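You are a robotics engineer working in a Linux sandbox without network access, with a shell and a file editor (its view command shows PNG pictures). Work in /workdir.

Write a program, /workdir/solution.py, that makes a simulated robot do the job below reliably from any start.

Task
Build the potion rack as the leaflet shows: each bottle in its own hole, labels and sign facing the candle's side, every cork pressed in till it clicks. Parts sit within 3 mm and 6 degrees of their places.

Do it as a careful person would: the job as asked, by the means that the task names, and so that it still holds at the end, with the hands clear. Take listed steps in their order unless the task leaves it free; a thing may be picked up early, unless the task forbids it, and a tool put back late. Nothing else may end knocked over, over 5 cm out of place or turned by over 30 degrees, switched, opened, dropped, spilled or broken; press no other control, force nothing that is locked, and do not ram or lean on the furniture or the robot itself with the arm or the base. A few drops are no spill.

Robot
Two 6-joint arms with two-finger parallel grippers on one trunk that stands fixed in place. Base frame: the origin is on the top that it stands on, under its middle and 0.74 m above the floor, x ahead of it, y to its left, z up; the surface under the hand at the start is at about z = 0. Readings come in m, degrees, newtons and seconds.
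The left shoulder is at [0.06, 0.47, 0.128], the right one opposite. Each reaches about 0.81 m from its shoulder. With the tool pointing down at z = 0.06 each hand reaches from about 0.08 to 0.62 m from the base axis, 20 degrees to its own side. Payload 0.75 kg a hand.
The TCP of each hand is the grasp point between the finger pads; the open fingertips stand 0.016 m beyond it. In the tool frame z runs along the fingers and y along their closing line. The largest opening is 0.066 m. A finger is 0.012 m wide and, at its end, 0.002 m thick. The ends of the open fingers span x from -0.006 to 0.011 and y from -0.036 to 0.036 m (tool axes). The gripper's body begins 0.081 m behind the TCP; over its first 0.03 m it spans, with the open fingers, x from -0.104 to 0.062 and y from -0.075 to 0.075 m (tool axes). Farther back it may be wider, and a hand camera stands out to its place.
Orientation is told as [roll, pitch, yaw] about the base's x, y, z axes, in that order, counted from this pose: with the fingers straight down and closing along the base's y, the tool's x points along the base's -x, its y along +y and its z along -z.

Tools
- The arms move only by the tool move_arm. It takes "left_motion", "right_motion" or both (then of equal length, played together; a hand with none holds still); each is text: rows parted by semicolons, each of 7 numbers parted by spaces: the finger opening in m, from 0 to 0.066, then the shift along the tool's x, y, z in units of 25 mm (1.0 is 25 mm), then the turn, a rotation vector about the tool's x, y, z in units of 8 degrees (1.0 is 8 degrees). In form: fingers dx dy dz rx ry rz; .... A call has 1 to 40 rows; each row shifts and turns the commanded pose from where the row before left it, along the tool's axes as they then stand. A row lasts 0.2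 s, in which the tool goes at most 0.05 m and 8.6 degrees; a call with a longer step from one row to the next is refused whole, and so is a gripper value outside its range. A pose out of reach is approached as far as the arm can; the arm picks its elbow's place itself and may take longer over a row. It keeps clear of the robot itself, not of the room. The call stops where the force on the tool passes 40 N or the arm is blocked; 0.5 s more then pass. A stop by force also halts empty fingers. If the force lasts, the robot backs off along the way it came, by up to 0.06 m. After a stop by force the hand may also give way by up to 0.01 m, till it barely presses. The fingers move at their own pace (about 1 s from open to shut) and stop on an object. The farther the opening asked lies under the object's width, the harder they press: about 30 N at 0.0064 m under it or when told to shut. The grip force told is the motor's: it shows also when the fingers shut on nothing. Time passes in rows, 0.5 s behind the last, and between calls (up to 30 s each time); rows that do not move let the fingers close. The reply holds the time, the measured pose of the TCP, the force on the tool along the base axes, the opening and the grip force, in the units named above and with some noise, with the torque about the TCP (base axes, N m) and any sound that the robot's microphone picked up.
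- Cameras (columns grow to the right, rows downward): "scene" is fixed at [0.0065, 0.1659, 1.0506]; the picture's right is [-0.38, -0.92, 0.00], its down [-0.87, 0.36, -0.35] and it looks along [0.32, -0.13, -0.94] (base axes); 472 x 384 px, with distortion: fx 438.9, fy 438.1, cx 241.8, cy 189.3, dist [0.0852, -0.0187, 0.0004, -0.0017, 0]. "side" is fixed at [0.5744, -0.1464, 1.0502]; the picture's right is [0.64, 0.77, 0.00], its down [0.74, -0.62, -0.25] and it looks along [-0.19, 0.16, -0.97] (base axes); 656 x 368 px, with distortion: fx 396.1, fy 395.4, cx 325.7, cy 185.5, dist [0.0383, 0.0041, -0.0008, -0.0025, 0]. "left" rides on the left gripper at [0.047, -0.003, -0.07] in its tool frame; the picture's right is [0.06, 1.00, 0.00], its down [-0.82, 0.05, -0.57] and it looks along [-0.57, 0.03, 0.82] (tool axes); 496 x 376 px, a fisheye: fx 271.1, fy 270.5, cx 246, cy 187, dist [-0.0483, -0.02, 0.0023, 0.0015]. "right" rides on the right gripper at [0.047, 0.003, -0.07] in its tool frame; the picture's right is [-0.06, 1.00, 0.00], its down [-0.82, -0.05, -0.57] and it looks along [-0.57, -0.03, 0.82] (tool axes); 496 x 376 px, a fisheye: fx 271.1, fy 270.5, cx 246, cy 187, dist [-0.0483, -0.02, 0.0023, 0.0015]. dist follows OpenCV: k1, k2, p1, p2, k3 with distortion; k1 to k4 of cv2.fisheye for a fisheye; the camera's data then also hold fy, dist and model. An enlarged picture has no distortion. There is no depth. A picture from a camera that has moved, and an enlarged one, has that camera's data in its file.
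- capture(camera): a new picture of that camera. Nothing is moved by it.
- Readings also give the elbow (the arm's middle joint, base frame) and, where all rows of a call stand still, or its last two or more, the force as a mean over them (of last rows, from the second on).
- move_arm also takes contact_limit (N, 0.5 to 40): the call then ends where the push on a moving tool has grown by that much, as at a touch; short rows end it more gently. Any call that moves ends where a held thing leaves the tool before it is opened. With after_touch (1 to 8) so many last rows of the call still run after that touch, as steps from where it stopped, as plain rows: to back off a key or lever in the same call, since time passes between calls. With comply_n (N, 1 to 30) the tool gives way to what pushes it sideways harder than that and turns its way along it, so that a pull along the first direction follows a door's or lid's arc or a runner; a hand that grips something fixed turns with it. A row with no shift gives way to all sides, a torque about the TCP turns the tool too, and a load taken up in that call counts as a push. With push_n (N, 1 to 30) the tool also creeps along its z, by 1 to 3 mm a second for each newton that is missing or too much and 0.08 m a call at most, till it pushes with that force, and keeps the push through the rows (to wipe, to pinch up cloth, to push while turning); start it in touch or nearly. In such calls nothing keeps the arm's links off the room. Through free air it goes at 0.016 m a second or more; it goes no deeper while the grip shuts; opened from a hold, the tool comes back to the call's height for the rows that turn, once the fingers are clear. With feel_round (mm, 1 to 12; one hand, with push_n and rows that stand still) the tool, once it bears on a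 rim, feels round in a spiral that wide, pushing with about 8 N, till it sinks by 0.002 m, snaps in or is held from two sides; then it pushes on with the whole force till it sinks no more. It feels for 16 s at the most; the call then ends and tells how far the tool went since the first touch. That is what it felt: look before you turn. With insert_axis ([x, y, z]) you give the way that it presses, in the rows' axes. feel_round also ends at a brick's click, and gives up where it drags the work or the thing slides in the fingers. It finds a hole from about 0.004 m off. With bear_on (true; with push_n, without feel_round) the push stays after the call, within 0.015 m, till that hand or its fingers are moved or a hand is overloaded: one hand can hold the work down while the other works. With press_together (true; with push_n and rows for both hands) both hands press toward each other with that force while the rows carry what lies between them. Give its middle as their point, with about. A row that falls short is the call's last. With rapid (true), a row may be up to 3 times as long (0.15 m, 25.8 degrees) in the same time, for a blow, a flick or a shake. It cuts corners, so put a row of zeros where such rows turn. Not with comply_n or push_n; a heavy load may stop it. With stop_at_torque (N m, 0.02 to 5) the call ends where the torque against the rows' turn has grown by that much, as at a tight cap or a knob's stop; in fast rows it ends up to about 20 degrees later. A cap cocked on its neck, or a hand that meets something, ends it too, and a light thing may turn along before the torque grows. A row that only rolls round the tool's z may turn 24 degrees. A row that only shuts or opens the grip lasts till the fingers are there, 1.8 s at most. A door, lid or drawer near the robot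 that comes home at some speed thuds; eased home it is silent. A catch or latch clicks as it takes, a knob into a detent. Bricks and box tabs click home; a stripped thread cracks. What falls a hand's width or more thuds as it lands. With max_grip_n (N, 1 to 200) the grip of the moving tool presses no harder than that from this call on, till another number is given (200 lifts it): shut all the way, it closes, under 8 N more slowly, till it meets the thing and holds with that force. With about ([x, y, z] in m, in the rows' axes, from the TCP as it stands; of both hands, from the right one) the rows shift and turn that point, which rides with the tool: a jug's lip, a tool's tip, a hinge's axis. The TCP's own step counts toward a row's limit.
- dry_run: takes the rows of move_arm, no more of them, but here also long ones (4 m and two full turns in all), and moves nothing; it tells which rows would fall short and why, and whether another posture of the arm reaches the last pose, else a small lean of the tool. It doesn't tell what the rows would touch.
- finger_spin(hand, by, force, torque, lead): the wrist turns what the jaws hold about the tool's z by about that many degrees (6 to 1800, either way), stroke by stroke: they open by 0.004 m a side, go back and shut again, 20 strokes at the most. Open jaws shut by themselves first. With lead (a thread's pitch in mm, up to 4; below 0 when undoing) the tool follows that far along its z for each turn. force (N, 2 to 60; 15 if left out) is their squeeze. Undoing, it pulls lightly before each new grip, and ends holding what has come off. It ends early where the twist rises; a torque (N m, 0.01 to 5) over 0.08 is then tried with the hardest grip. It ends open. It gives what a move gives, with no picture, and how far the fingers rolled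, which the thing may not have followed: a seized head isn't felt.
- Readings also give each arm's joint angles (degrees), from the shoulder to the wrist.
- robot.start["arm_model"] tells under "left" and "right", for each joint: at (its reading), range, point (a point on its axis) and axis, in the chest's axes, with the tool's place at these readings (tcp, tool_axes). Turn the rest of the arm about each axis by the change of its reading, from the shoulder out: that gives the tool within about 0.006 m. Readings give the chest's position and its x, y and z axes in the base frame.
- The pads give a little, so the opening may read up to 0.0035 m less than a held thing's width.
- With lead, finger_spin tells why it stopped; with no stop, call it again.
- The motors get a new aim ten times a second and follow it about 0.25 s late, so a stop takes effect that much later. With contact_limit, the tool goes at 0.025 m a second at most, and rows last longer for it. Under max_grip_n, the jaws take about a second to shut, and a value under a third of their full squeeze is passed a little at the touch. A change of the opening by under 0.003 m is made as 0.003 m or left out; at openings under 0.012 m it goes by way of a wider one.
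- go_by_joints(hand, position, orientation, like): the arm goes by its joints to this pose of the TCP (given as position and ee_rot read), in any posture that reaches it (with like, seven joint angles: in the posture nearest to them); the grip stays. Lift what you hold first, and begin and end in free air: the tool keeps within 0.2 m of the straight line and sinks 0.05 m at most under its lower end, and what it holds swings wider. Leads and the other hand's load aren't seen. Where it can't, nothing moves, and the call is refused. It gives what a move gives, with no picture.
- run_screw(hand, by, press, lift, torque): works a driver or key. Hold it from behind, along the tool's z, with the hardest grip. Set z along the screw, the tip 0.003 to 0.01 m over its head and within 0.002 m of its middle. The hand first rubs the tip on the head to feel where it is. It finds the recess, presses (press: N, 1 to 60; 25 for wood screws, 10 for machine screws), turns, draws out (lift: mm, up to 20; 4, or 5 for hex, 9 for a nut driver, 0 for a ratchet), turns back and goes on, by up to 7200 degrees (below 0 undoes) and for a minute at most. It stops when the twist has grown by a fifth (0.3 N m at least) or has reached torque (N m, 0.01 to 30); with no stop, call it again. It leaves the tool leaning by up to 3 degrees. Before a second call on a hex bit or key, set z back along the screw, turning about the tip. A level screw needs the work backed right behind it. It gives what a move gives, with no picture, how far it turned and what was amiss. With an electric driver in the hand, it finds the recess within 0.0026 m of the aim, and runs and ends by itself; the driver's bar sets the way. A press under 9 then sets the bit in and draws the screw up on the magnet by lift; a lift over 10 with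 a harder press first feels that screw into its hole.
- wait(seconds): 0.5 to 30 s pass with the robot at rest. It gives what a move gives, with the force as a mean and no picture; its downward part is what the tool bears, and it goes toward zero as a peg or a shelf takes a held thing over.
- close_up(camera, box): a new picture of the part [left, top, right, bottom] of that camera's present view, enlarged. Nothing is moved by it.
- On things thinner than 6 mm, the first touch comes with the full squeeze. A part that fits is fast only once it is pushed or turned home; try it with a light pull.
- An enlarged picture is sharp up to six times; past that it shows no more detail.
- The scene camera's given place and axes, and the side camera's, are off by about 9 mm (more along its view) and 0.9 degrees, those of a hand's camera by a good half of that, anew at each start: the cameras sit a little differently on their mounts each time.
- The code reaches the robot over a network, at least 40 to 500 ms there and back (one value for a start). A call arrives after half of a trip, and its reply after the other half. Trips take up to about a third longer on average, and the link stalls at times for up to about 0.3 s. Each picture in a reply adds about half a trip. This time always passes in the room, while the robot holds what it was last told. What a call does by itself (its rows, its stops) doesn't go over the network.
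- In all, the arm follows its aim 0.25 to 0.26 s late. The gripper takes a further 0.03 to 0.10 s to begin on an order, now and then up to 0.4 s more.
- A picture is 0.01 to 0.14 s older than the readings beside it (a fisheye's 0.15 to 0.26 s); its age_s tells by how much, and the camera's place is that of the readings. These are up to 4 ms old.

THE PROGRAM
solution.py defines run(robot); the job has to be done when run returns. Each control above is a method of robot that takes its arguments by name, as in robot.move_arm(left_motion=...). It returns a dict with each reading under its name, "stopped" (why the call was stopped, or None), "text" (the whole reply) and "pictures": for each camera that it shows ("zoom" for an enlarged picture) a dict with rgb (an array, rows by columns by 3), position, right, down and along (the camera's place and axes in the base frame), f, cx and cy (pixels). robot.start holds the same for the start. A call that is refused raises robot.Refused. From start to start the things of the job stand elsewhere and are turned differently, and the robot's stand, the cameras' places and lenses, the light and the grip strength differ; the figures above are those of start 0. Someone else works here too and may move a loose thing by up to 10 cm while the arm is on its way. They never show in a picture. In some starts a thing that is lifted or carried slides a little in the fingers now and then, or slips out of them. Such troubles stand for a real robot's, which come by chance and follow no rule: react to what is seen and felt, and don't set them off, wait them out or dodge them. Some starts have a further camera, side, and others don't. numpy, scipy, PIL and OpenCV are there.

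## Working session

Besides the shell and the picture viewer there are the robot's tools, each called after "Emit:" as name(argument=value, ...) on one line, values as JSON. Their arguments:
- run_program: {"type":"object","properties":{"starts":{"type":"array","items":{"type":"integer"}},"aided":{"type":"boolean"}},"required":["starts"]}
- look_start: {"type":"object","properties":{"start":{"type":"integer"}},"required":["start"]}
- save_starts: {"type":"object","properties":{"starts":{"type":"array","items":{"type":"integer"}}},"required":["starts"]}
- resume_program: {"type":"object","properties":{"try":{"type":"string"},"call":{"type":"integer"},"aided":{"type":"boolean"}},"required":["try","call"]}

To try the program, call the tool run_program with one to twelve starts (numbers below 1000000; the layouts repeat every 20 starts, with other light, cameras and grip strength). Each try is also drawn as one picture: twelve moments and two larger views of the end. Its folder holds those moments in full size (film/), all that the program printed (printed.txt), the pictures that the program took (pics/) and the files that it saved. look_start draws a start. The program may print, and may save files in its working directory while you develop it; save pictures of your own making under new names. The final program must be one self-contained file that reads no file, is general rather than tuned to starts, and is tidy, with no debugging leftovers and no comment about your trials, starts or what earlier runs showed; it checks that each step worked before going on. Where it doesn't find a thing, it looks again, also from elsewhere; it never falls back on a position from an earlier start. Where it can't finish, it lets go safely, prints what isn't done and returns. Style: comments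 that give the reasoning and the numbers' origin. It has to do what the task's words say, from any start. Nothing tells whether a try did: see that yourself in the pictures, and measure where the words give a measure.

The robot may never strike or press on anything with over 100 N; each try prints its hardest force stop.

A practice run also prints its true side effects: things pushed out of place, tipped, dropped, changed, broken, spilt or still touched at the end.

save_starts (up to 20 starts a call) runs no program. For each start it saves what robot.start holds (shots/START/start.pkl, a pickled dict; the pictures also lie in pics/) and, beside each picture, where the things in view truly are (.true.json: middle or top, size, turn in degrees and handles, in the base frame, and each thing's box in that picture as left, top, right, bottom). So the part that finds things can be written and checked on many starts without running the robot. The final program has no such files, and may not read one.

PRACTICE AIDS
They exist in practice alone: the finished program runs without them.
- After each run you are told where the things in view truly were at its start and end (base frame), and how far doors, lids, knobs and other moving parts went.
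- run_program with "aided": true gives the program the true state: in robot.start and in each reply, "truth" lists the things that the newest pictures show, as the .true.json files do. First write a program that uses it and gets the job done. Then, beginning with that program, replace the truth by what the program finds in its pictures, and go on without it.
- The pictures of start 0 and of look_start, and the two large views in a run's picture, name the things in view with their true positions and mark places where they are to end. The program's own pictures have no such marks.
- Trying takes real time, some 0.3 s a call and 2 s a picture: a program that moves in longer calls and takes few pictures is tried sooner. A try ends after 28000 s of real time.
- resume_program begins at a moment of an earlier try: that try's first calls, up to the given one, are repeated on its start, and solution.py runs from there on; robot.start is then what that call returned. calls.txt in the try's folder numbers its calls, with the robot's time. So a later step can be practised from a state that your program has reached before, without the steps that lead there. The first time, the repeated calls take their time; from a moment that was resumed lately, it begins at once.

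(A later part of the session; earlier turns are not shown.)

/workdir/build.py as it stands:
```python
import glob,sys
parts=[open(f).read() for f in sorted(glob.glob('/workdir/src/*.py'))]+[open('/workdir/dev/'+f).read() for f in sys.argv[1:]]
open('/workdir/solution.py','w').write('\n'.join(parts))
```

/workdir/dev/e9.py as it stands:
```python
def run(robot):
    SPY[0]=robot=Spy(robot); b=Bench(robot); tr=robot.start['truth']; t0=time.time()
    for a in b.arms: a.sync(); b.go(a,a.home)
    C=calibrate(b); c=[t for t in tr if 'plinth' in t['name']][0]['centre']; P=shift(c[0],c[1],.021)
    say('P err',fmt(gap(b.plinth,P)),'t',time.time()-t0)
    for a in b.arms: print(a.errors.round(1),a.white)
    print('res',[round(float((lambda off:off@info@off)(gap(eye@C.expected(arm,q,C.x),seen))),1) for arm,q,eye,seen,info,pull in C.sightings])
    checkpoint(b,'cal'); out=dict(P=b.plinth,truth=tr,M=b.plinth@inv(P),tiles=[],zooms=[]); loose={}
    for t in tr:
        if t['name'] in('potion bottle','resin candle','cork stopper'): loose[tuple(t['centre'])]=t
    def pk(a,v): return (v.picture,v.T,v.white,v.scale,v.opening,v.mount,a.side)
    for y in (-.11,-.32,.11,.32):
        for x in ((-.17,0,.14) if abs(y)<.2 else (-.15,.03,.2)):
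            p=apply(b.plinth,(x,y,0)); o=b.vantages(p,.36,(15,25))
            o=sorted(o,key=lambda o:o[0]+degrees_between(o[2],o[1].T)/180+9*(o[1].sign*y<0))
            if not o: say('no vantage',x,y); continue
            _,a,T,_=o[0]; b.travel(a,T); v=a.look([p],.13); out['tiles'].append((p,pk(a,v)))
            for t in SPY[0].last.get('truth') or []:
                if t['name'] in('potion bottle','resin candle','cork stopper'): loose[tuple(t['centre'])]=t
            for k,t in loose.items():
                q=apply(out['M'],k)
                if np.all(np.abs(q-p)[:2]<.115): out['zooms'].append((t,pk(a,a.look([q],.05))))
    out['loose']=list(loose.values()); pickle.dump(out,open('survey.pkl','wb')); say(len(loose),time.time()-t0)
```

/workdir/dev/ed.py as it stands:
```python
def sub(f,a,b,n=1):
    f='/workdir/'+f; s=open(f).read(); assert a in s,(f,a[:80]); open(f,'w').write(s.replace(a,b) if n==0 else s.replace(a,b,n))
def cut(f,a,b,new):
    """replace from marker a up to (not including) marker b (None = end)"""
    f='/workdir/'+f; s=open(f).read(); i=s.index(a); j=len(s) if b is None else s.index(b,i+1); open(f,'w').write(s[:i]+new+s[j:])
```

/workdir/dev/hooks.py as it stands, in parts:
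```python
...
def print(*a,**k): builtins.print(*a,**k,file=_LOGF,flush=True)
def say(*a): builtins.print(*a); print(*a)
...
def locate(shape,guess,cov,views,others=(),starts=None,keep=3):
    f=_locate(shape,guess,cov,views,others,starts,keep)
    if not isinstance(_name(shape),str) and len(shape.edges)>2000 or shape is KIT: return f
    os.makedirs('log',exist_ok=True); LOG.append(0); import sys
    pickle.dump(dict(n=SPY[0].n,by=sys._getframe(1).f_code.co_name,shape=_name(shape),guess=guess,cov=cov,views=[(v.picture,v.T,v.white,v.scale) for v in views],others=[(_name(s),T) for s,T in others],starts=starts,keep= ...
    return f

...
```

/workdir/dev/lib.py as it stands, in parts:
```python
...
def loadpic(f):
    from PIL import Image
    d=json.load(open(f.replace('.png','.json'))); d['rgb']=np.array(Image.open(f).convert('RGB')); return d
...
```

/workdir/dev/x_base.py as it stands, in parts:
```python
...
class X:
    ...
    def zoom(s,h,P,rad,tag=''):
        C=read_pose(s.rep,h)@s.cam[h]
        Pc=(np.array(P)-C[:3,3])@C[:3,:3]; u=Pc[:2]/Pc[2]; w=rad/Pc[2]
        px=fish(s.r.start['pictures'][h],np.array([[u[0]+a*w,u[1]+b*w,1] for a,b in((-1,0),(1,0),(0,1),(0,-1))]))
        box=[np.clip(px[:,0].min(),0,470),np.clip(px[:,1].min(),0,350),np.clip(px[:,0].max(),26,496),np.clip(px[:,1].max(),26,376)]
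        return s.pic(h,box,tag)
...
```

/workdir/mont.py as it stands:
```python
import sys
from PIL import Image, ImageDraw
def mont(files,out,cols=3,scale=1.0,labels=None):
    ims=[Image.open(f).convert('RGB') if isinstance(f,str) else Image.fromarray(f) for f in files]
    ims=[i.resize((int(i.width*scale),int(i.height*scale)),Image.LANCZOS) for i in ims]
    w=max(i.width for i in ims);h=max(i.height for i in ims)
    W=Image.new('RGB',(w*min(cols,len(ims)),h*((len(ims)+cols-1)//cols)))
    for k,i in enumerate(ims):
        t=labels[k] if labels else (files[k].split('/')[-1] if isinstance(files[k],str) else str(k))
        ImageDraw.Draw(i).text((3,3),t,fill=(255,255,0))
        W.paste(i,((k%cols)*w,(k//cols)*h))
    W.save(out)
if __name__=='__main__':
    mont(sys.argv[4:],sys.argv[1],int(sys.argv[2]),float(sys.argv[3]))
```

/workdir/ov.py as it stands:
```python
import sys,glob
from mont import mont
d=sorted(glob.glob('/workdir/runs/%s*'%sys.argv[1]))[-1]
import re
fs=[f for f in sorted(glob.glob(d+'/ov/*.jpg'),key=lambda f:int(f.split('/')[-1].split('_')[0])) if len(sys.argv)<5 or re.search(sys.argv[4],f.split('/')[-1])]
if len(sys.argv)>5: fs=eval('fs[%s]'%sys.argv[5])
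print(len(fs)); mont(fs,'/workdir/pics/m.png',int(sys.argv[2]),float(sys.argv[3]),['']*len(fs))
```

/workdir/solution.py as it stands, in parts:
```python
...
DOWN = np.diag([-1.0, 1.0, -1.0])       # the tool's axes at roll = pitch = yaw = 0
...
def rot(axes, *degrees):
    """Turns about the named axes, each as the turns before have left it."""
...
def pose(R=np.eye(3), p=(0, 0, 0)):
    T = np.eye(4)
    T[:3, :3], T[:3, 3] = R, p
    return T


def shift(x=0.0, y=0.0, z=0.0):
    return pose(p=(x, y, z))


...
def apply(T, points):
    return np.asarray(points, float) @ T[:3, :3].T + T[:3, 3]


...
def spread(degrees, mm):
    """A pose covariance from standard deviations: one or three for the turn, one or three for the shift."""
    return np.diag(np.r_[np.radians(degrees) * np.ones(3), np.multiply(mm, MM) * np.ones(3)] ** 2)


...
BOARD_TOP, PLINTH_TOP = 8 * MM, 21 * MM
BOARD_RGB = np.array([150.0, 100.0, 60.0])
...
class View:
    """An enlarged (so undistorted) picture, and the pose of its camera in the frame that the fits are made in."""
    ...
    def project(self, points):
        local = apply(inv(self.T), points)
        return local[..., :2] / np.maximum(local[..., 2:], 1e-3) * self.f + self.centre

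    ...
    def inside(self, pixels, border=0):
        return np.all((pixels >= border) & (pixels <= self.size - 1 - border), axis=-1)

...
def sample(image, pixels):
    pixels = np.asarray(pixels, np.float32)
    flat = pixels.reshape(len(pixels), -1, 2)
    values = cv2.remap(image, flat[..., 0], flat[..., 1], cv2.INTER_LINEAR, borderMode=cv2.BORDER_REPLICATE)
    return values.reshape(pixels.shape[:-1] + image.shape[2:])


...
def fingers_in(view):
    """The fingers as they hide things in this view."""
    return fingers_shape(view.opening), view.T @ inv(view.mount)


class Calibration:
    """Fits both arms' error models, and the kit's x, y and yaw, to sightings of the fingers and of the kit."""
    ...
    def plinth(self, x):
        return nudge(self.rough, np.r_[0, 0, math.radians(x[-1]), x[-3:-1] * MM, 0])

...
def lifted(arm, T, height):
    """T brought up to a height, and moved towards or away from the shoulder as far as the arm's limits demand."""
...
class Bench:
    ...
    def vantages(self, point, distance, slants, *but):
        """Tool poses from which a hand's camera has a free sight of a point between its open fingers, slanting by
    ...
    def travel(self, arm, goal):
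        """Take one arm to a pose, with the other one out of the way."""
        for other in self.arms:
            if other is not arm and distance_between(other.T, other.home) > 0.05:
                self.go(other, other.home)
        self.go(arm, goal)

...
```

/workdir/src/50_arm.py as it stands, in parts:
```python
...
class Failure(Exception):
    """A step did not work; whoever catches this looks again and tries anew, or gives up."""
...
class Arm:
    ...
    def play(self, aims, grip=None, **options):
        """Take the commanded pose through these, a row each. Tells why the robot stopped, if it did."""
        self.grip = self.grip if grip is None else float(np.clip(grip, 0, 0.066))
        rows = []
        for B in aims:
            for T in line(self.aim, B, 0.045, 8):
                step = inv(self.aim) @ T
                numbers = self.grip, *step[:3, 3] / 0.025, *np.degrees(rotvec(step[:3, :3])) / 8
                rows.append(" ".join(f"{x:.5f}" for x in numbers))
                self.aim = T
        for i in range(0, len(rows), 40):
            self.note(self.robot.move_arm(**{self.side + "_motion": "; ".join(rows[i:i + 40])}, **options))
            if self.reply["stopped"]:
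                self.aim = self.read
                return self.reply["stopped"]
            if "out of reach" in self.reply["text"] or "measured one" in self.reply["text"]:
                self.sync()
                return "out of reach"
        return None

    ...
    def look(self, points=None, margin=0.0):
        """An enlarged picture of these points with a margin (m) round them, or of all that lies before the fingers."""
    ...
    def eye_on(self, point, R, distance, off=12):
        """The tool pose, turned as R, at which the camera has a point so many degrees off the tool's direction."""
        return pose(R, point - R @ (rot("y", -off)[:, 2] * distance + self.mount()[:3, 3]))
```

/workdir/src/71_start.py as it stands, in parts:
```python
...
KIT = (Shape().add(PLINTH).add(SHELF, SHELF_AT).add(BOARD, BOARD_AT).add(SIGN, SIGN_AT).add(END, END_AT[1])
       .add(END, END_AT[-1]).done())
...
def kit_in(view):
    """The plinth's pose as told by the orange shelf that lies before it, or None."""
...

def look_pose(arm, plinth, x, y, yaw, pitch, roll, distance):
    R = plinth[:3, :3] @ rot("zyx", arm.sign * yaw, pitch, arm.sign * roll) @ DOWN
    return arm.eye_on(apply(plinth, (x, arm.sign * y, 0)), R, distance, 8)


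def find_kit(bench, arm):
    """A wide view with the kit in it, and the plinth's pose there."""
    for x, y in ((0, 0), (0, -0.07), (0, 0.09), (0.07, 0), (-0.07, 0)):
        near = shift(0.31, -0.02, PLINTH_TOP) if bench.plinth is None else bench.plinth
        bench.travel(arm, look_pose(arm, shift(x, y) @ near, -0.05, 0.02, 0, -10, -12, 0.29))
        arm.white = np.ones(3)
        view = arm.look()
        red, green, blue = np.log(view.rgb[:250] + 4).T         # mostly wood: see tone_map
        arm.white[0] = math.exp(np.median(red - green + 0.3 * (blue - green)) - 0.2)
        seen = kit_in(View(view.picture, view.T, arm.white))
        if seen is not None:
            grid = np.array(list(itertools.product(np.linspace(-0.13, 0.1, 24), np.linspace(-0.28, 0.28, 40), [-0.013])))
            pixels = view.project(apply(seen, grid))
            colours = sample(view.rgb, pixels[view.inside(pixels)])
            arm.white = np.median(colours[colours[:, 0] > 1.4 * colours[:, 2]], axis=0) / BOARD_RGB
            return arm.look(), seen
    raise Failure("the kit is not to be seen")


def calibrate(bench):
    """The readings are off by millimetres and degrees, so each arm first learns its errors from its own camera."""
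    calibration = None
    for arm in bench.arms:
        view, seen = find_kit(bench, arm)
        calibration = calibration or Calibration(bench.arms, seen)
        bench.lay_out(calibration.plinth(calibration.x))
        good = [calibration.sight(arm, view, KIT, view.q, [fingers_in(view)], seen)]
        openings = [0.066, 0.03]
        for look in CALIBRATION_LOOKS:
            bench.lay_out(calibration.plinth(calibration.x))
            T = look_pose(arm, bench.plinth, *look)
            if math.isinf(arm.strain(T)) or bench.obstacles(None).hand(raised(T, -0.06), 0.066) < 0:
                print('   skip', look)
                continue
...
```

Emit:
run_program(starts=[1,4,12,16,19,15], aided=true)

```text
start 1: the program ran to its end; ended at 232 s after 99 calls; force stops 0; side effects: none; picture: runs/036_start1/film.png
truly, at the start (base frame, m): rack end middle [0.46, 0.275, 0.069], turned -90.0 degrees; rack end middle [0.46, -0.305, 0.069], turned -90.0 degrees; holed shelf middle [0.237, -0.015, 0.018], turned -90.0 degrees; potion bottle middle [0.599, 0.247, 0.033], turned 117.0 degrees; potion bottle middle [0.357, -0.336, 0.041], turned 55.0 degrees; potion bottle middle [0.471, 0.232, 0.041], turned -99.0 degrees; potion bottle middle [0.109, -0.123, 0.033], turned -124.0 degrees; potions sign middle [0.47, -0.015, 0.027], turned -90.0 degrees; resin candle middle [0.46, -0.378, 0.008], turned -180.0 degrees; cork stopper middle [0.166, -0.018, 0.01], turned -148.0 degrees; cork stopper middle [0.454, -0.268, 0.018], turned -97.0 degrees; cork stopper middle [0.285, 0.156, 0.018], turned -116.0 degrees; cork stopper middle [0.437, -0.094, 0.018], turned 68.0 degrees; potion rack plinth middle [0.335, -0.015, 0.015], turned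 -90.0 degrees; potion project board middle [0.355, -0.015, 0.008], turned -90.0 degrees; purple t-shirt middle [0.333, 0.479, 0.032], its own corners (two of the hem, then the upper outer ends) [[0.254, 0.475, 0.001], [0.326, 0.483, 0.001], [0.382, 0.381, 0.001], [0.278, 0.556, 0.001]], the middle of its top edge [0.417, 0.457, 0.005], 20% lying open
truly, at the end (base frame, m): rack end middle [0.46, 0.275, 0.069], turned -90.0 degrees; rack end middle [0.46, -0.305, 0.069], turned -90.0 degrees; holed shelf middle [0.237, -0.015, 0.018], turned -90.0 degrees; potion bottle middle [0.599, 0.247, 0.033], turned 117.0 degrees; potion bottle middle [0.357, -0.336, 0.041], turned 55.0 degrees; potion bottle middle [0.471, 0.232, 0.041], turned -99.0 degrees; potion bottle middle [0.109, -0.123, 0.033], turned -124.0 degrees; potions sign middle [0.47, -0.015, 0.027], turned -90.0 degrees; resin candle middle [0.46, -0.378, 0.008], turned -180.0 degrees; cork stopper middle [0.166, -0.018, 0.01], turned -148.0 degrees; cork stopper middle [0.454, -0.268, 0.018], turned -97.0 degrees; cork stopper middle [0.285, 0.156, 0.018], turned -116.0 degrees; cork stopper middle [0.437, -0.094, 0.018], turned 68.0 degrees; cotton napkin middle [0.354, -0.488, 0.023], its own corners [[0.36, -0.498, 0.001], [0.314, -0.585, 0.001], [0.379, -0.514, 0.001], [0.401, -0.366, 0.001]], 21% lying open; purple t-shirt middle [0.333, 0.479, 0.032], its own corners (two of the hem, then the upper outer ends) [[0.254, 0.475, 0.001], [0.326, 0.483, 0.001], [0.382, 0.381, 0.001], [0.278, 0.556, 0.001]], the middle of its top edge [0.417, 0.457, 0.005], 20% lying open; potion rack plinth middle [0.335, -0.015, 0.015], turned -90.0 degrees
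P err [0.   0.   0.05 0.82 1.5  0.  ] t 51.416171073913574
no vantage 0.14 -0.11
no vantage 0.14 0.11
9 75.35302829742432

start 4: the program crashed; ended at 93 s after 40 calls; force stops 0; side effects: none; picture: runs/036_start4/film.png
truly, at the start (base frame, m): rack end middle [0.46, 0.225, 0.069], turned -90.0 degrees; rack end middle [0.46, -0.355, 0.069], turned -90.0 degrees; holed shelf middle [0.237, -0.065, 0.018], turned -90.0 degrees; potion bottle middle [0.236, 0.254, 0.041], turned -106.0 degrees; potion bottle middle [0.295, -0.388, 0.041], turned -84.0 degrees; potion bottle middle [0.314, 0.29, 0.036], turned 29.0 degrees; potion bottle middle [0.231, -0.435, 0.015], turned -136.0 degrees; potions sign middle [0.47, -0.065, 0.027], turned -90.0 degrees; resin candle middle [0.339, -0.305, 0.038], turned 24.0 degrees; cork stopper middle [0.419, 0.298, 0.01], turned 130.0 degrees; cork stopper middle [0.398, -0.366, 0.018], turned 96.0 degrees; cork stopper middle [0.572, 0.226, 0.01], turned 41.0 degrees; cork stopper middle [0.334, -0.223, 0.018], turned -139.0 degrees; potion rack plinth middle [0.335, -0.065, 0.015], turned -90.0 degrees; potion project board middle [0.355, -0.065, 0.008], turned -90.0 degrees; potion leaflet middle [0.616, -0.065, 0.133], turned -90.0 degrees
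truly, at the end (base frame, m): rack end middle [0.46, 0.225, 0.069], turned -90.0 degrees; rack end middle [0.46, -0.355, 0.069], turned -90.0 degrees; holed shelf middle [0.237, -0.065, 0.018], turned -90.0 degrees; potion bottle middle [0.236, 0.254, 0.041], turned -106.0 degrees; potion bottle middle [0.295, -0.388, 0.041], turned -84.0 degrees; potion bottle middle [0.314, 0.29, 0.036], turned 29.0 degrees; potion bottle middle [0.231, -0.435, 0.015], turned -136.0 degrees; potions sign middle [0.47, -0.065, 0.027], turned -90.0 degrees; resin candle middle [0.339, -0.305, 0.038], turned 24.0 degrees; cork stopper middle [0.419, 0.298, 0.01], turned 130.0 degrees; cork stopper middle [0.398, -0.366, 0.018], turned 96.0 degrees; cork stopper middle [0.572, 0.226, 0.01], turned 41.0 degrees; cork stopper middle [0.334, -0.223, 0.018], turned -139.0 degrees; potion rack plinth middle [0.335, -0.065, 0.015], turned -90.0 degrees; potion project board middle [0.355, -0.065, 0.008], turned -90.0 degrees; cotton napkin middle [0.354, -0.538, 0.023], its own corners [[0.36, -0.548, 0.001], [0.314, -0.634, 0.001], [0.379, -0.564, 0.001], [0.401, -0.416, 0.001]], 21% lying open
Traceback (most recent call last):
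  File "solution.py", line 1464, in run
    C=calibrate(b); c=[t for t in tr if 'plinth' in t['name']][0]['centre']; P=shift(c[0],c[1],.021)
  File "solution.py", line 1125, in calibrate
    view, seen = find_kit(bench, arm)
                 ~~~~~~~~^^^^^^^^^^^^
  File "solution.py", line 1106, in find_kit
    bench.travel(arm, look_pose(arm, shift(x, y) @ near, -0.05, 0.02, 0, -10, -12, 0.29))
    ~~~~~~~~~~~~^^^^^^^^^^^^^^^^^^^^^^^^^^^^^^^^^^^^^^^^^^^^^^^^^^^^^^^^^^^^^^^^^^^^^^^^^
  File "solution.py", line 1063, in travel
    self.go(arm, goal)
    ~~~~~~~^^^^^^^^^^^
  File "solution.py", line 1066, in go
    stopped = arm.follow(route(arm, goal, self.obstacles(arm)))
                         ~~~~~^^^^^^^^^^^^^^^^^^^^^^^^^^^^^^^^
  File "solution.py", line 960, in route
    raise Failure("no free way for the " + arm.side + " hand")
<run_path>.Failure: no free way for the left hand

start 12: the program crashed; ended at 72 s after 29 calls; force stops 0; side effects: none; picture: runs/036_start12/film.png
truly, at the start (base frame, m): rack end middle [0.41, 0.225, 0.069], turned -90.0 degrees; rack end middle [0.41, -0.355, 0.069], turned -90.0 degrees; holed shelf middle [0.187, -0.065, 0.018], turned -90.0 degrees; potion bottle middle [0.223, 0.308, 0.015], turned -36.0 degrees; potion bottle middle [0.208, -0.28, 0.041], turned -76.0 degrees; potion bottle middle [0.299, 0.322, 0.016], turned -102.0 degrees; potion bottle middle [0.166, -0.379, 0.041], turned 172.0 degrees; potions sign middle [0.42, -0.065, 0.027], turned -90.0 degrees; resin candle middle [0.357, -0.247, 0.038], turned -117.0 degrees; cork stopper middle [0.404, 0.2, 0.018], turned -92.0 degrees; cork stopper middle [0.345, -0.307, 0.018], turned -164.0 degrees; cork stopper middle [0.304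, 0.094, 0.018], turned -103.0 degrees; cork stopper middle [0.171, -0.228, 0.018], turned 27.0 degrees; cotton napkin middle [0.304, -0.538, 0.023], its own corners [[0.31, -0.548, 0.001], [0.264, -0.635, 0.001], [0.329, -0.564, 0.001], [0.351, -0.416, 0.001]], 21% lying open; purple t-shirt middle [0.283, 0.43, 0.031], its own corners (two of the hem, then the upper outer ends) [[0.204, 0.425, 0.001], [0.276, 0.433, 0.001], [0.333, 0.332, 0.001], [0.228, 0.506, 0.001]], the middle of its top edge [0.367, 0.407, 0.005], 20% lying open; potion rack plinth middle [0.285, -0.065, 0.015], turned -90.0 degrees
truly, at the end (base frame, m): rack end middle [0.41, 0.225, 0.069], turned -90.0 degrees; rack end middle [0.41, -0.355, 0.069], turned -90.0 degrees; holed shelf middle [0.187, -0.065, 0.018], turned -90.0 degrees; potion bottle middle [0.223, 0.308, 0.015], turned -36.0 degrees; potion bottle middle [0.208, -0.28, 0.041], turned -76.0 degrees; potion bottle middle [0.299, 0.322, 0.016], turned -102.0 degrees; potion bottle middle [0.166, -0.379, 0.041], turned 172.0 degrees; potions sign middle [0.42, -0.065, 0.027], turned -90.0 degrees; resin candle middle [0.357, -0.247, 0.038], turned -117.0 degrees; cork stopper middle [0.404, 0.2, 0.018], turned -92.0 degrees; cork stopper middle [0.345, -0.307, 0.018], turned -164.0 degrees; cork stopper middle [0.304, 0.094, 0.018], turned -103.0 degrees; cork stopper middle [0.171, -0.228, 0.018], turned 27.0 degrees; purple t-shirt middle [0.283, 0.43, 0.031], its own corners (two of the hem, then the upper outer ends) [[0.204, 0.425, 0.001], [0.276, 0.433, 0.001], [0.333, 0.332, 0.001], [0.228, 0.506, 0.001]], the middle of its top edge [0.367, 0.407, 0.005], 20% lying open; cotton napkin middle [0.304, -0.538, 0.023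], its own corners [[0.31, -0.548, 0.001], [0.264, -0.635, 0.001], [0.329, -0.564, 0.001], [0.351, -0.416, 0.001]], 21% lying open; potion rack plinth middle [0.285, -0.065, 0.015], turned -90.0 degrees
Traceback (most recent call last):
  File "solution.py", line 1464, in run
    C=calibrate(b); c=[t for t in tr if 'plinth' in t['name']][0]['centre']; P=shift(c[0],c[1],.021)
  File "solution.py", line 1125, in calibrate
    view, seen = find_kit(bench, arm)
                 ~~~~~~~~^^^^^^^^^^^^
  File "solution.py", line 1106, in find_kit
    bench.travel(arm, look_pose(arm, shift(x, y) @ near, -0.05, 0.02, 0, -10, -12, 0.29))
    ~~~~~~~~~~~~^^^^^^^^^^^^^^^^^^^^^^^^^^^^^^^^^^^^^^^^^^^^^^^^^^^^^^^^^^^^^^^^^^^^^^^^^
  File "solution.py", line 1063, in travel
    self.go(arm, goal)
    ~~~~~~~^^^^^^^^^^^
  File "solution.py", line 1066, in go
    stopped = arm.follow(route(arm, goal, self.obstacles(arm)))
                         ~~~~~^^^^^^^^^^^^^^^^^^^^^^^^^^^^^^^^
  File "solution.py", line 960, in route
    raise Failure("no free way for the " + arm.side + " hand")
<run_path>.Failure: no free way for the left hand

start 16: the program crashed; ended at 79 s after 41 calls; force stops 0; side effects: none; picture: runs/036_start16/film.png
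truly, at the start (base frame, m): rack end middle [0.46, 0.275, 0.069], turned -90.0 degrees; rack end middle [0.46, -0.305, 0.069], turned -90.0 degrees; holed shelf middle [0.237, -0.015, 0.018], turned -90.0 degrees; potion bottle middle [0.283, 0.253, 0.041], turned 16.0 degrees; potion bottle middle [0.418, -0.256, 0.041], turned -20.0 degrees; potion bottle middle [0.541, 0.271, 0.033], turned 88.0 degrees; potion bottle middle [0.246, -0.391, 0.033], turned -10.0 degrees; potions sign middle [0.47, -0.015, 0.027], turned -90.0 degrees; resin candle middle [0.285, -0.205, 0.038], turned 3.0 degrees; cork stopper middle [0.351, 0.354, 0.01], turned -100.0 degrees; cork stopper middle [0.197, -0.332, 0.018], turned -117.0 degrees; cork stopper middle [0.452, 0.241, 0.018], turned 100.0 degrees; cork stopper middle [0.497, -0.382, 0.01], turned 94.0 degrees; potion rack plinth middle [0.335, -0.015, 0.015], turned -90.0 degrees; potion project board middle [0.355, -0.015, 0.008], turned -90.0 degrees; potion leaflet middle [0.616, -0.015, 0.133], turned -90.0 degrees
truly, at the end (base frame, m): rack end middle [0.46, 0.275, 0.069], turned -90.0 degrees; rack end middle [0.46, -0.305, 0.069], turned -90.0 degrees; holed shelf middle [0.237, -0.015, 0.018], turned -90.0 degrees; potion bottle middle [0.283, 0.253, 0.041], turned 16.0 degrees; potion bottle middle [0.418, -0.256, 0.041], turned -20.0 degrees; potion bottle middle [0.541, 0.271, 0.033], turned 88.0 degrees; potion bottle middle [0.246, -0.391, 0.033], turned -10.0 degrees; potions sign middle [0.47, -0.015, 0.027], turned -90.0 degrees; resin candle middle [0.285, -0.205, 0.038], turned 3.0 degrees; cork stopper middle [0.351, 0.354, 0.01], turned -100.0 degrees; cork stopper middle [0.197, -0.332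, 0.018], turned -117.0 degrees; cork stopper middle [0.452, 0.241, 0.018], turned 100.0 degrees; cork stopper middle [0.497, -0.382, 0.01], turned 94.0 degrees; purple t-shirt middle [0.333, 0.479, 0.032], its own corners (two of the hem, then the upper outer ends) [[0.254, 0.475, 0.001], [0.326, 0.483, 0.001], [0.382, 0.381, 0.001], [0.278, 0.556, 0.001]], the middle of its top edge [0.417, 0.457, 0.005], 20% lying open; potion rack plinth middle [0.335, -0.015, 0.015], turned -90.0 degrees; potion project board middle [0.355, -0.015, 0.008], turned -90.0 degrees
Traceback (most recent call last):
  File "solution.py", line 1464, in run
    C=calibrate(b); c=[t for t in tr if 'plinth' in t['name']][0]['centre']; P=shift(c[0],c[1],.021)
  File "solution.py", line 1148, in calibrate
    raise Failure(f"the {arm.side} camera gives too few clear views of the kit")
<run_path>.Failure: the right camera gives too few clear views of the kit

start 19: the program crashed; ended at 1 s after 2 calls; force stops 0; side effects: none; picture: runs/036_start19/film.png
truly, at the start (base frame, m): rack end middle [0.41, 0.225, 0.069], turned -90.0 degrees; rack end middle [0.41, -0.355, 0.069], turned -90.0 degrees; holed shelf middle [0.187, -0.065, 0.018], turned -90.0 degrees; potion bottle middle [0.391, 0.31, 0.015], turned 128.0 degrees; potion bottle middle [0.293, -0.233, 0.041], turned -109.0 degrees; potion bottle middle [0.351, 0.245, 0.041], turned 12.0 degrees; potion bottle middle [0.264, -0.364, 0.041], turned -38.0 degrees; potions sign middle [0.42, -0.065, 0.027], turned -90.0 degrees; resin candle middle [0.361, -0.439, 0.01], turned -1.0 degrees; cork stopper middle [0.392, 0.174, 0.018], turned -105.0 degrees; cork stopper middle [0.372, -0.313, 0.018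], turned 75.0 degrees; cork stopper middle [0.163, 0.121, 0.018], turned -112.0 degrees; cork stopper middle [0.245, -0.228, 0.018], turned 85.0 degrees; potion rack plinth middle [0.285, -0.065, 0.015], turned -90.0 degrees; potion project board middle [0.305, -0.065, 0.008], turned -90.0 degrees; potion leaflet middle [0.566, -0.065, 0.133], turned -90.0 degrees
truly, at the end (base frame, m): rack end middle [0.41, 0.225, 0.069], turned -90.0 degrees; rack end middle [0.41, -0.355, 0.069], turned -90.0 degrees; holed shelf middle [0.187, -0.065, 0.018], turned -90.0 degrees; potion bottle middle [0.391, 0.31, 0.015], turned 128.0 degrees; potion bottle middle [0.293, -0.233, 0.041], turned -109.0 degrees; potion bottle middle [0.351, 0.245, 0.041], turned 12.0 degrees; potion bottle middle [0.264, -0.364, 0.041], turned -38.0 degrees; potions sign middle [0.42, -0.065, 0.027], turned -90.0 degrees; resin candle middle [0.361, -0.439, 0.01], turned -1.0 degrees; cork stopper middle [0.392, 0.174, 0.018], turned -105.0 degrees; cork stopper middle [0.372, -0.313, 0.018], turned 75.0 degrees; cork stopper middle [0.163, 0.121, 0.018], turned -112.0 degrees; cork stopper middle [0.245, -0.228, 0.018], turned 85.0 degrees; potion rack plinth middle [0.285, -0.065, 0.015], turned -90.0 degrees; potion project board middle [0.305, -0.065, 0.008], turned -90.0 degrees; potion leaflet middle [0.566, -0.065, 0.133], turned -90.0 degrees
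Traceback (most recent call last):
  File "solution.py", line 1463, in run
    for a in b.arms: a.sync(); b.go(a,a.home)
                               ~~~~^^^^^^^^^^
  File "solution.py", line 1066, in go
    stopped = arm.follow(route(arm, goal, self.obstacles(arm)))
  File "solution.py", line 686, in follow
    return self.drive([self.joints_for(T) for leg in legs for T in leg + leg[-1:] * (len(leg) > 1)])
           ~~~~~~~~~~^^^^^^^^^^^^^^^^^^^^^^^^^^^^^^^^^^^^^^^^^^^^^^^^^^^^^^^^^^^^^^^^^^^^^^^^^^^^^^^
  File "solution.py", line 671, in drive
    stopped = self.play(aims + aims[-1:], **options)
  File "solution.py", line 645, in play
    self.note(self.robot.move_arm(**{self.side + "_motion": "; ".join(rows[i:i + 40])}, **options))
              ~~~~~~~~~~~~~~~~~~~^^^^^^^^^^^^^^^^^^^^^^^^^^^^^^^^^^^^^^^^^^^^^^^^^^^^^^^^^^^^^^^^^
  File "solution.py", line 1380, in call
    r=getattr(s.r,name)(**k); s.n+=1; s.last=r
Refused: 0.0661 is not a number from 0 to 0.066

start 15: the program ran to its end; ended at 231 s after 100 calls; force stops 0; side effects: none; picture: runs/036_start15/film.png
truly, at the start (base frame, m): rack end middle [0.46, 0.275, 0.069], turned -90.0 degrees; rack end middle [0.46, -0.305, 0.069], turned -90.0 degrees; holed shelf middle [0.237, -0.015, 0.018], turned -90.0 degrees; potion bottle middle [0.315, 0.364, 0.015], turned -121.0 degrees; potion bottle middle [0.512, -0.384, 0.033], turned -69.0 degrees; potion bottle middle [0.133, 0.084, 0.033], turned -101.0 degrees; potion bottle middle [0.106, -0.095, 0.033], turned -147.0 degrees; potions sign middle [0.47, -0.015, 0.027], turned -90.0 degrees; resin candle middle [0.423, -0.104, 0.038], turned 68.0 degrees; cork stopper middle [0.23, 0.168, 0.018], turned 65.0 degrees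; cork stopper middle [0.377, -0.337, 0.018], turned -44.0 degrees; cork stopper middle [0.303, 0.137, 0.018], turned 6.0 degrees; cork stopper middle [0.214, -0.231, 0.018], turned 150.0 degrees; potion rack plinth middle [0.335, -0.015, 0.015], turned -90.0 degrees; potion project board middle [0.355, -0.015, 0.008], turned -90.0 degrees; potion leaflet middle [0.616, -0.015, 0.133], turned -90.0 degrees
truly, at the end (base frame, m): rack end middle [0.46, 0.275, 0.069], turned -90.0 degrees; rack end middle [0.46, -0.305, 0.069], turned -90.0 degrees; holed shelf middle [0.237, -0.015, 0.018], turned -90.0 degrees; potion bottle middle [0.315, 0.364, 0.015], turned -121.0 degrees; potion bottle middle [0.512, -0.384, 0.033], turned -69.0 degrees; potion bottle middle [0.133, 0.084, 0.033], turned -101.0 degrees; potion bottle middle [0.106, -0.095, 0.033], turned -147.0 degrees; potions sign middle [0.47, -0.015, 0.027], turned -90.0 degrees; resin candle middle [0.423, -0.104, 0.038], turned 68.0 degrees; cork stopper middle [0.23, 0.168, 0.018], turned 65.0 degrees; cork stopper middle [0.377, -0.337, 0.018], turned -44.0 degrees; cork stopper middle [0.303, 0.137, 0.018], turned 6.0 degrees; cork stopper middle [0.214, -0.231, 0.018], turned 150.0 degrees; cotton napkin middle [0.354, -0.488, 0.023], its own corners [[0.36, -0.498, 0.001], [0.314, -0.585, 0.001], [0.379, -0.514, 0.001], [0.401, -0.366, 0.001]], 21% lying open; purple t-shirt middle [0.333, 0.48, 0.032], its own corners (two of the hem, then the upper outer ends) [[0.254, 0.475, 0.001], [0.326, 0.483, 0.001], [0.382, 0.381, 0.001], [0.278, 0.556, 0.001]], the middle of its top edge [0.417, 0.457, 0.005], 20% lying open; potion rack plinth middle [0.335, -0.015, 0.015], turned -90.0 degrees
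P err [ 0.    0.    0.27 -4.07  2.73  0.  ] t 53.723573207855225
no vantage 0.14 -0.11
no vantage 0.14 0.11
9 74.9667112827301
```

```bash
cd /workdir; for d in runs/03[6-9]* runs/04*; do echo $d; grep -E "cal " $d/log.txt | awk '{printf "%s ",$4}'; echo; grep -A2 "P err" $d/log.txt | tail -2; done
```

```text
runs/036_start1
0.86 1.0 0.8 0.99 0.83 0.88 0.92 0.77 0.83 0.95 0.84 0.86 0.79 0.97 0.76 0.97 0.72 0.67 0.82 0.72 0.84 0.97 0.8 0.77 0.91 64 
[ 0.3  0.3 -0.2 -1.8 -0.2  1.4  0.2  0.1  0.8 -0.2  1.2  0.  -0.8 -0.2  0.6  0.2 -0.8  2.2 -0.4  0.6  0.3  0.  -2.2 -3.8  5. ] [0.991 1.015 0.997]
[ 0.1 -0.3 -0.4  0.3 -0.   0.8 -0.3 -0.2  0.7  0.1  1.  -0.1 -0.6 -0.3 -0.5  0.1 -0.7 -1.1 -1.8  0.1  0.2 -0.6  7.2  4.  -4. ] [0.917 0.835 0.951]
runs/036_start12
0.95 0.99 0.89 0.98 0.9 0.94 0.86 0.83 0.97 0.93 
runs/036_start15
0.87 1.0 0.82 1.0 0.82 0.87 0.91 0.84 0.96 0.85 0.88 0.88 1.0 0.84 0.98 0.83 0.88 0.87 0.94 0.81 0.99 0.83 0.9 0.94 67 
[-0.5  0.4 -0.1  2.6  1.8 -0.  -0.1  0.   0.5  0.   0.6 -0.2 -0.1  0.5  0.5 -0.3  2.5  1.3 -0.8  0.3  0.5 -0.2 -5.2 -5.5  4.7] [1.032 1.031 1.017]
[ 0.  -0.2  0.3  0.8  1.4  0.1 -0.1  0.2  0.3 -0.   0.2 -0.1 -0.  -0.2 -0.2  0.  -0.5  0.6 -0.8  0.3 -0.1  0.2 -3.   2.4 -4.8] [0.93  0.98  0.983]
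runs/036_start16
0.22 0.96 0.46 0.62 0.49 0.61 0.34 0.74 0.41 0.79 0.17 0.71 0.31 
runs/036_start19

runs/036_start4
0.94 1.0 0.83 1.0 0.86 0.87 0.95 0.83 0.82 0.93 0.83 0.91 
runs/04*
grep: runs/04*/log.txt: No such file or directory
grep: runs/04*/log.txt: No such file or directory
```

```bash
cd /workdir; grep "cal " runs/036_start16/log.txt | head -5; python ov.py 036_start16 4 0.65 '' 0:4
```

```text
   cal right False 0.22 50 [  -2.36    3.65   -1.76 -133.85   -7.19  -37.15]
   cal right True 0.96 183 [ 0.07 -0.15 -0.06 -8.62 -3.43  6.61]
   cal right False 0.46 70 [   0.41   -2.58   19.28  109.82 -178.26   33.02]
   cal right True 0.62 136 [ 0.09  0.13  0.06 -0.07  0.08 -0.03]
   cal right False 0.49 103 [  1.34   0.94  20.44 123.59 -64.51 -34.37]
4
```

View /workdir/pics/m.png

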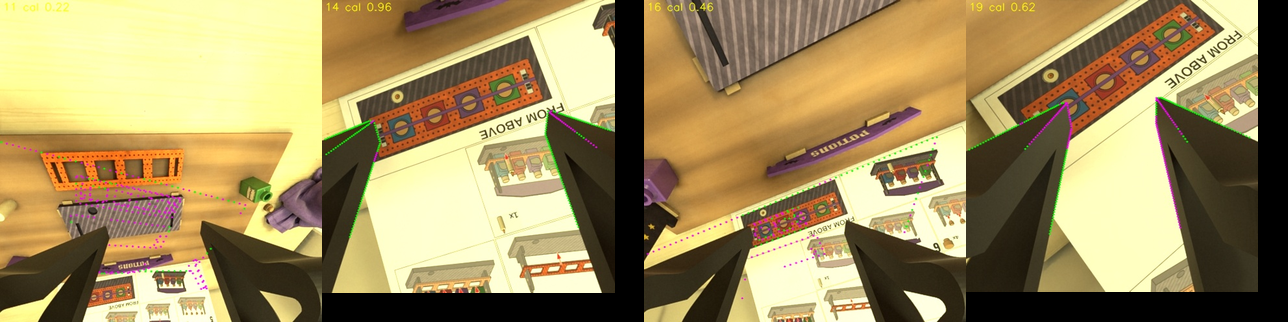

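```bash
cd /workdir/dev && python - <<'EOF'
from lib import *
ims=[]
for s in (16,1,4,12):
    f=sorted(glob.glob('/workdir/runs/036_start%d/pics/*zoom.png'%s))[0]; p=loadpic(f); rgb=p['rgb'].astype(np.float32)
    L=np.log(cv2.GaussianBlur(rgb,(0,0),1)+4); u,v=L[...,0]-L[...,1],L[...,2]-L[...,1]; w=u+.3*v; m=np.median(w[:250]); print(s,m,np.percentile(w[:250],[10,30,70,90,99]))
    ims+= [p['rgb'],np.dstack([np.clip((w-m)*600,0,255),np.clip((-v-.3)*300,0,255),0*w]).astype('u1')]
mont(ims,'/workdir/pics/m.png',4,.55)
EOF
```

```text
16 0.08520169 [0.0706 0.0788 0.0936 0.2333 0.4824]
1 0.07118394 [0.0529 0.0634 0.1923 0.2293 0.4797]
4 0.074662775 [0.0529 0.0631 0.0978 0.2295 0.4964]
12 0.15584287 [0.0205 0.0362 0.1788 0.3571 0.455 ]
```

View /workdir/pics/m.png

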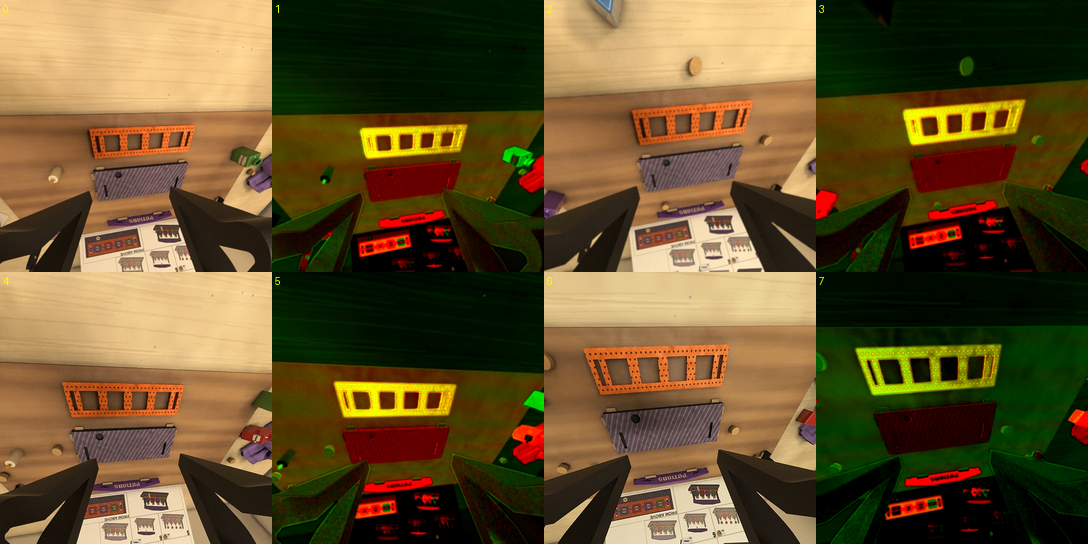

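```bash
cd /workdir/dev && python - <<'EOF'
from ed import *
cut('src/71_start.py','def look_pose(','def calibrate(','''def look_pose(arm, plinth, x, y, yaw, pitch, roll, distance):
    R = plinth[:3, :3] @ rot("zyx", arm.sign * yaw, pitch, arm.sign * roll) @ DOWN
    return lifted(arm, arm.eye_on(apply(plinth, (x, arm.sign * y, 0)), R, distance, 8), 0.16)


def find_kit(bench, arm):
    """A wide view with the kit in it, and the plinth's pose there. The board sets the camera's white balance."""
    grid = np.array(list(itertools.product(np.linspace(-0.13, 0.1, 24), np.linspace(-0.28, 0.28, 40), [-0.013])))
    for x, y in ((0, 0), (0, -0.07), (0, 0.09), (0.07, 0), (-0.07, 0)):
        near = shift(0.31, -0.02, PLINTH_TOP) if bench.plinth is None else bench.plinth
        bench.travel(arm, look_pose(arm, shift(x, y) @ near, -0.05, 0.02, 0, -10, -12, 0.29))
        view = arm.look()
        for red in (1, 0.92, 1.08):
            seen = kit_in(View(view.picture, view.T, (red, 1, 1)))
            if seen is None:
                continue
            pixels = view.project(apply(seen, grid))
            colours = sample(view.picture["rgb"], pixels[view.inside(pixels)])
            arm.white = np.median(colours[colours[:, 0] > 1.4 * colours[:, 2]], axis=0) / BOARD_RGB
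            view = arm.look()
            fit = locate(KIT, seen, spread(3, 15), [view], [fingers_in(view)])
            if fit.support > 0.6:
                return view, fit.T
    raise Failure("the kit is not to be seen")


''')
sub('src/71_start.py','''        calibration = calibration or Calibration(bench.arms, seen)
''','''        yaw = math.degrees(math.atan2(seen[1, 0], seen[0, 0]))
        calibration = calibration or Calibration(bench.arms, pose(rot("z", yaw), (*seen[:2, 3], PLINTH_TOP)))
''')
sub('src/50_arm.py','self.grip = self.grip if grip is None else float(np.clip(grip, 0, 0.066))','self.grip = float(np.clip(self.grip if grip is None else grip, 0, 0.066))')
sub('dev/e9.py','b.vantages(p,.36,(15,25))','b.vantages(p,.36,(15,25),*b.parts)')
s=open('hooks.py').read()
s+='''
def guarded(f):
    def run(robot):
        import traceback
        try: f(robot)
        except Exception as e:
            print(traceback.format_exc()); say('CRASH',repr(e)[:200],[(x.name,x.lineno) for x in traceback.extract_tb(e.__traceback__)[-4:]])
    return run
'''
open('hooks.py','w').write(s)
open('../build.py','w').write('''import glob,sys
parts=[open(f).read() for f in sorted(glob.glob('/workdir/src/*.py'))]+[open('/workdir/dev/'+f).read() for f in sys.argv[1:]]
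if 'hooks.py' in sys.argv: parts.append('run=guarded(run)\\n')
open('/workdir/solution.py','w').write('\\n'.join(parts))
''')
EOF
cd .. && python build.py hooks.py e9.py
```

```text
(no output)
```

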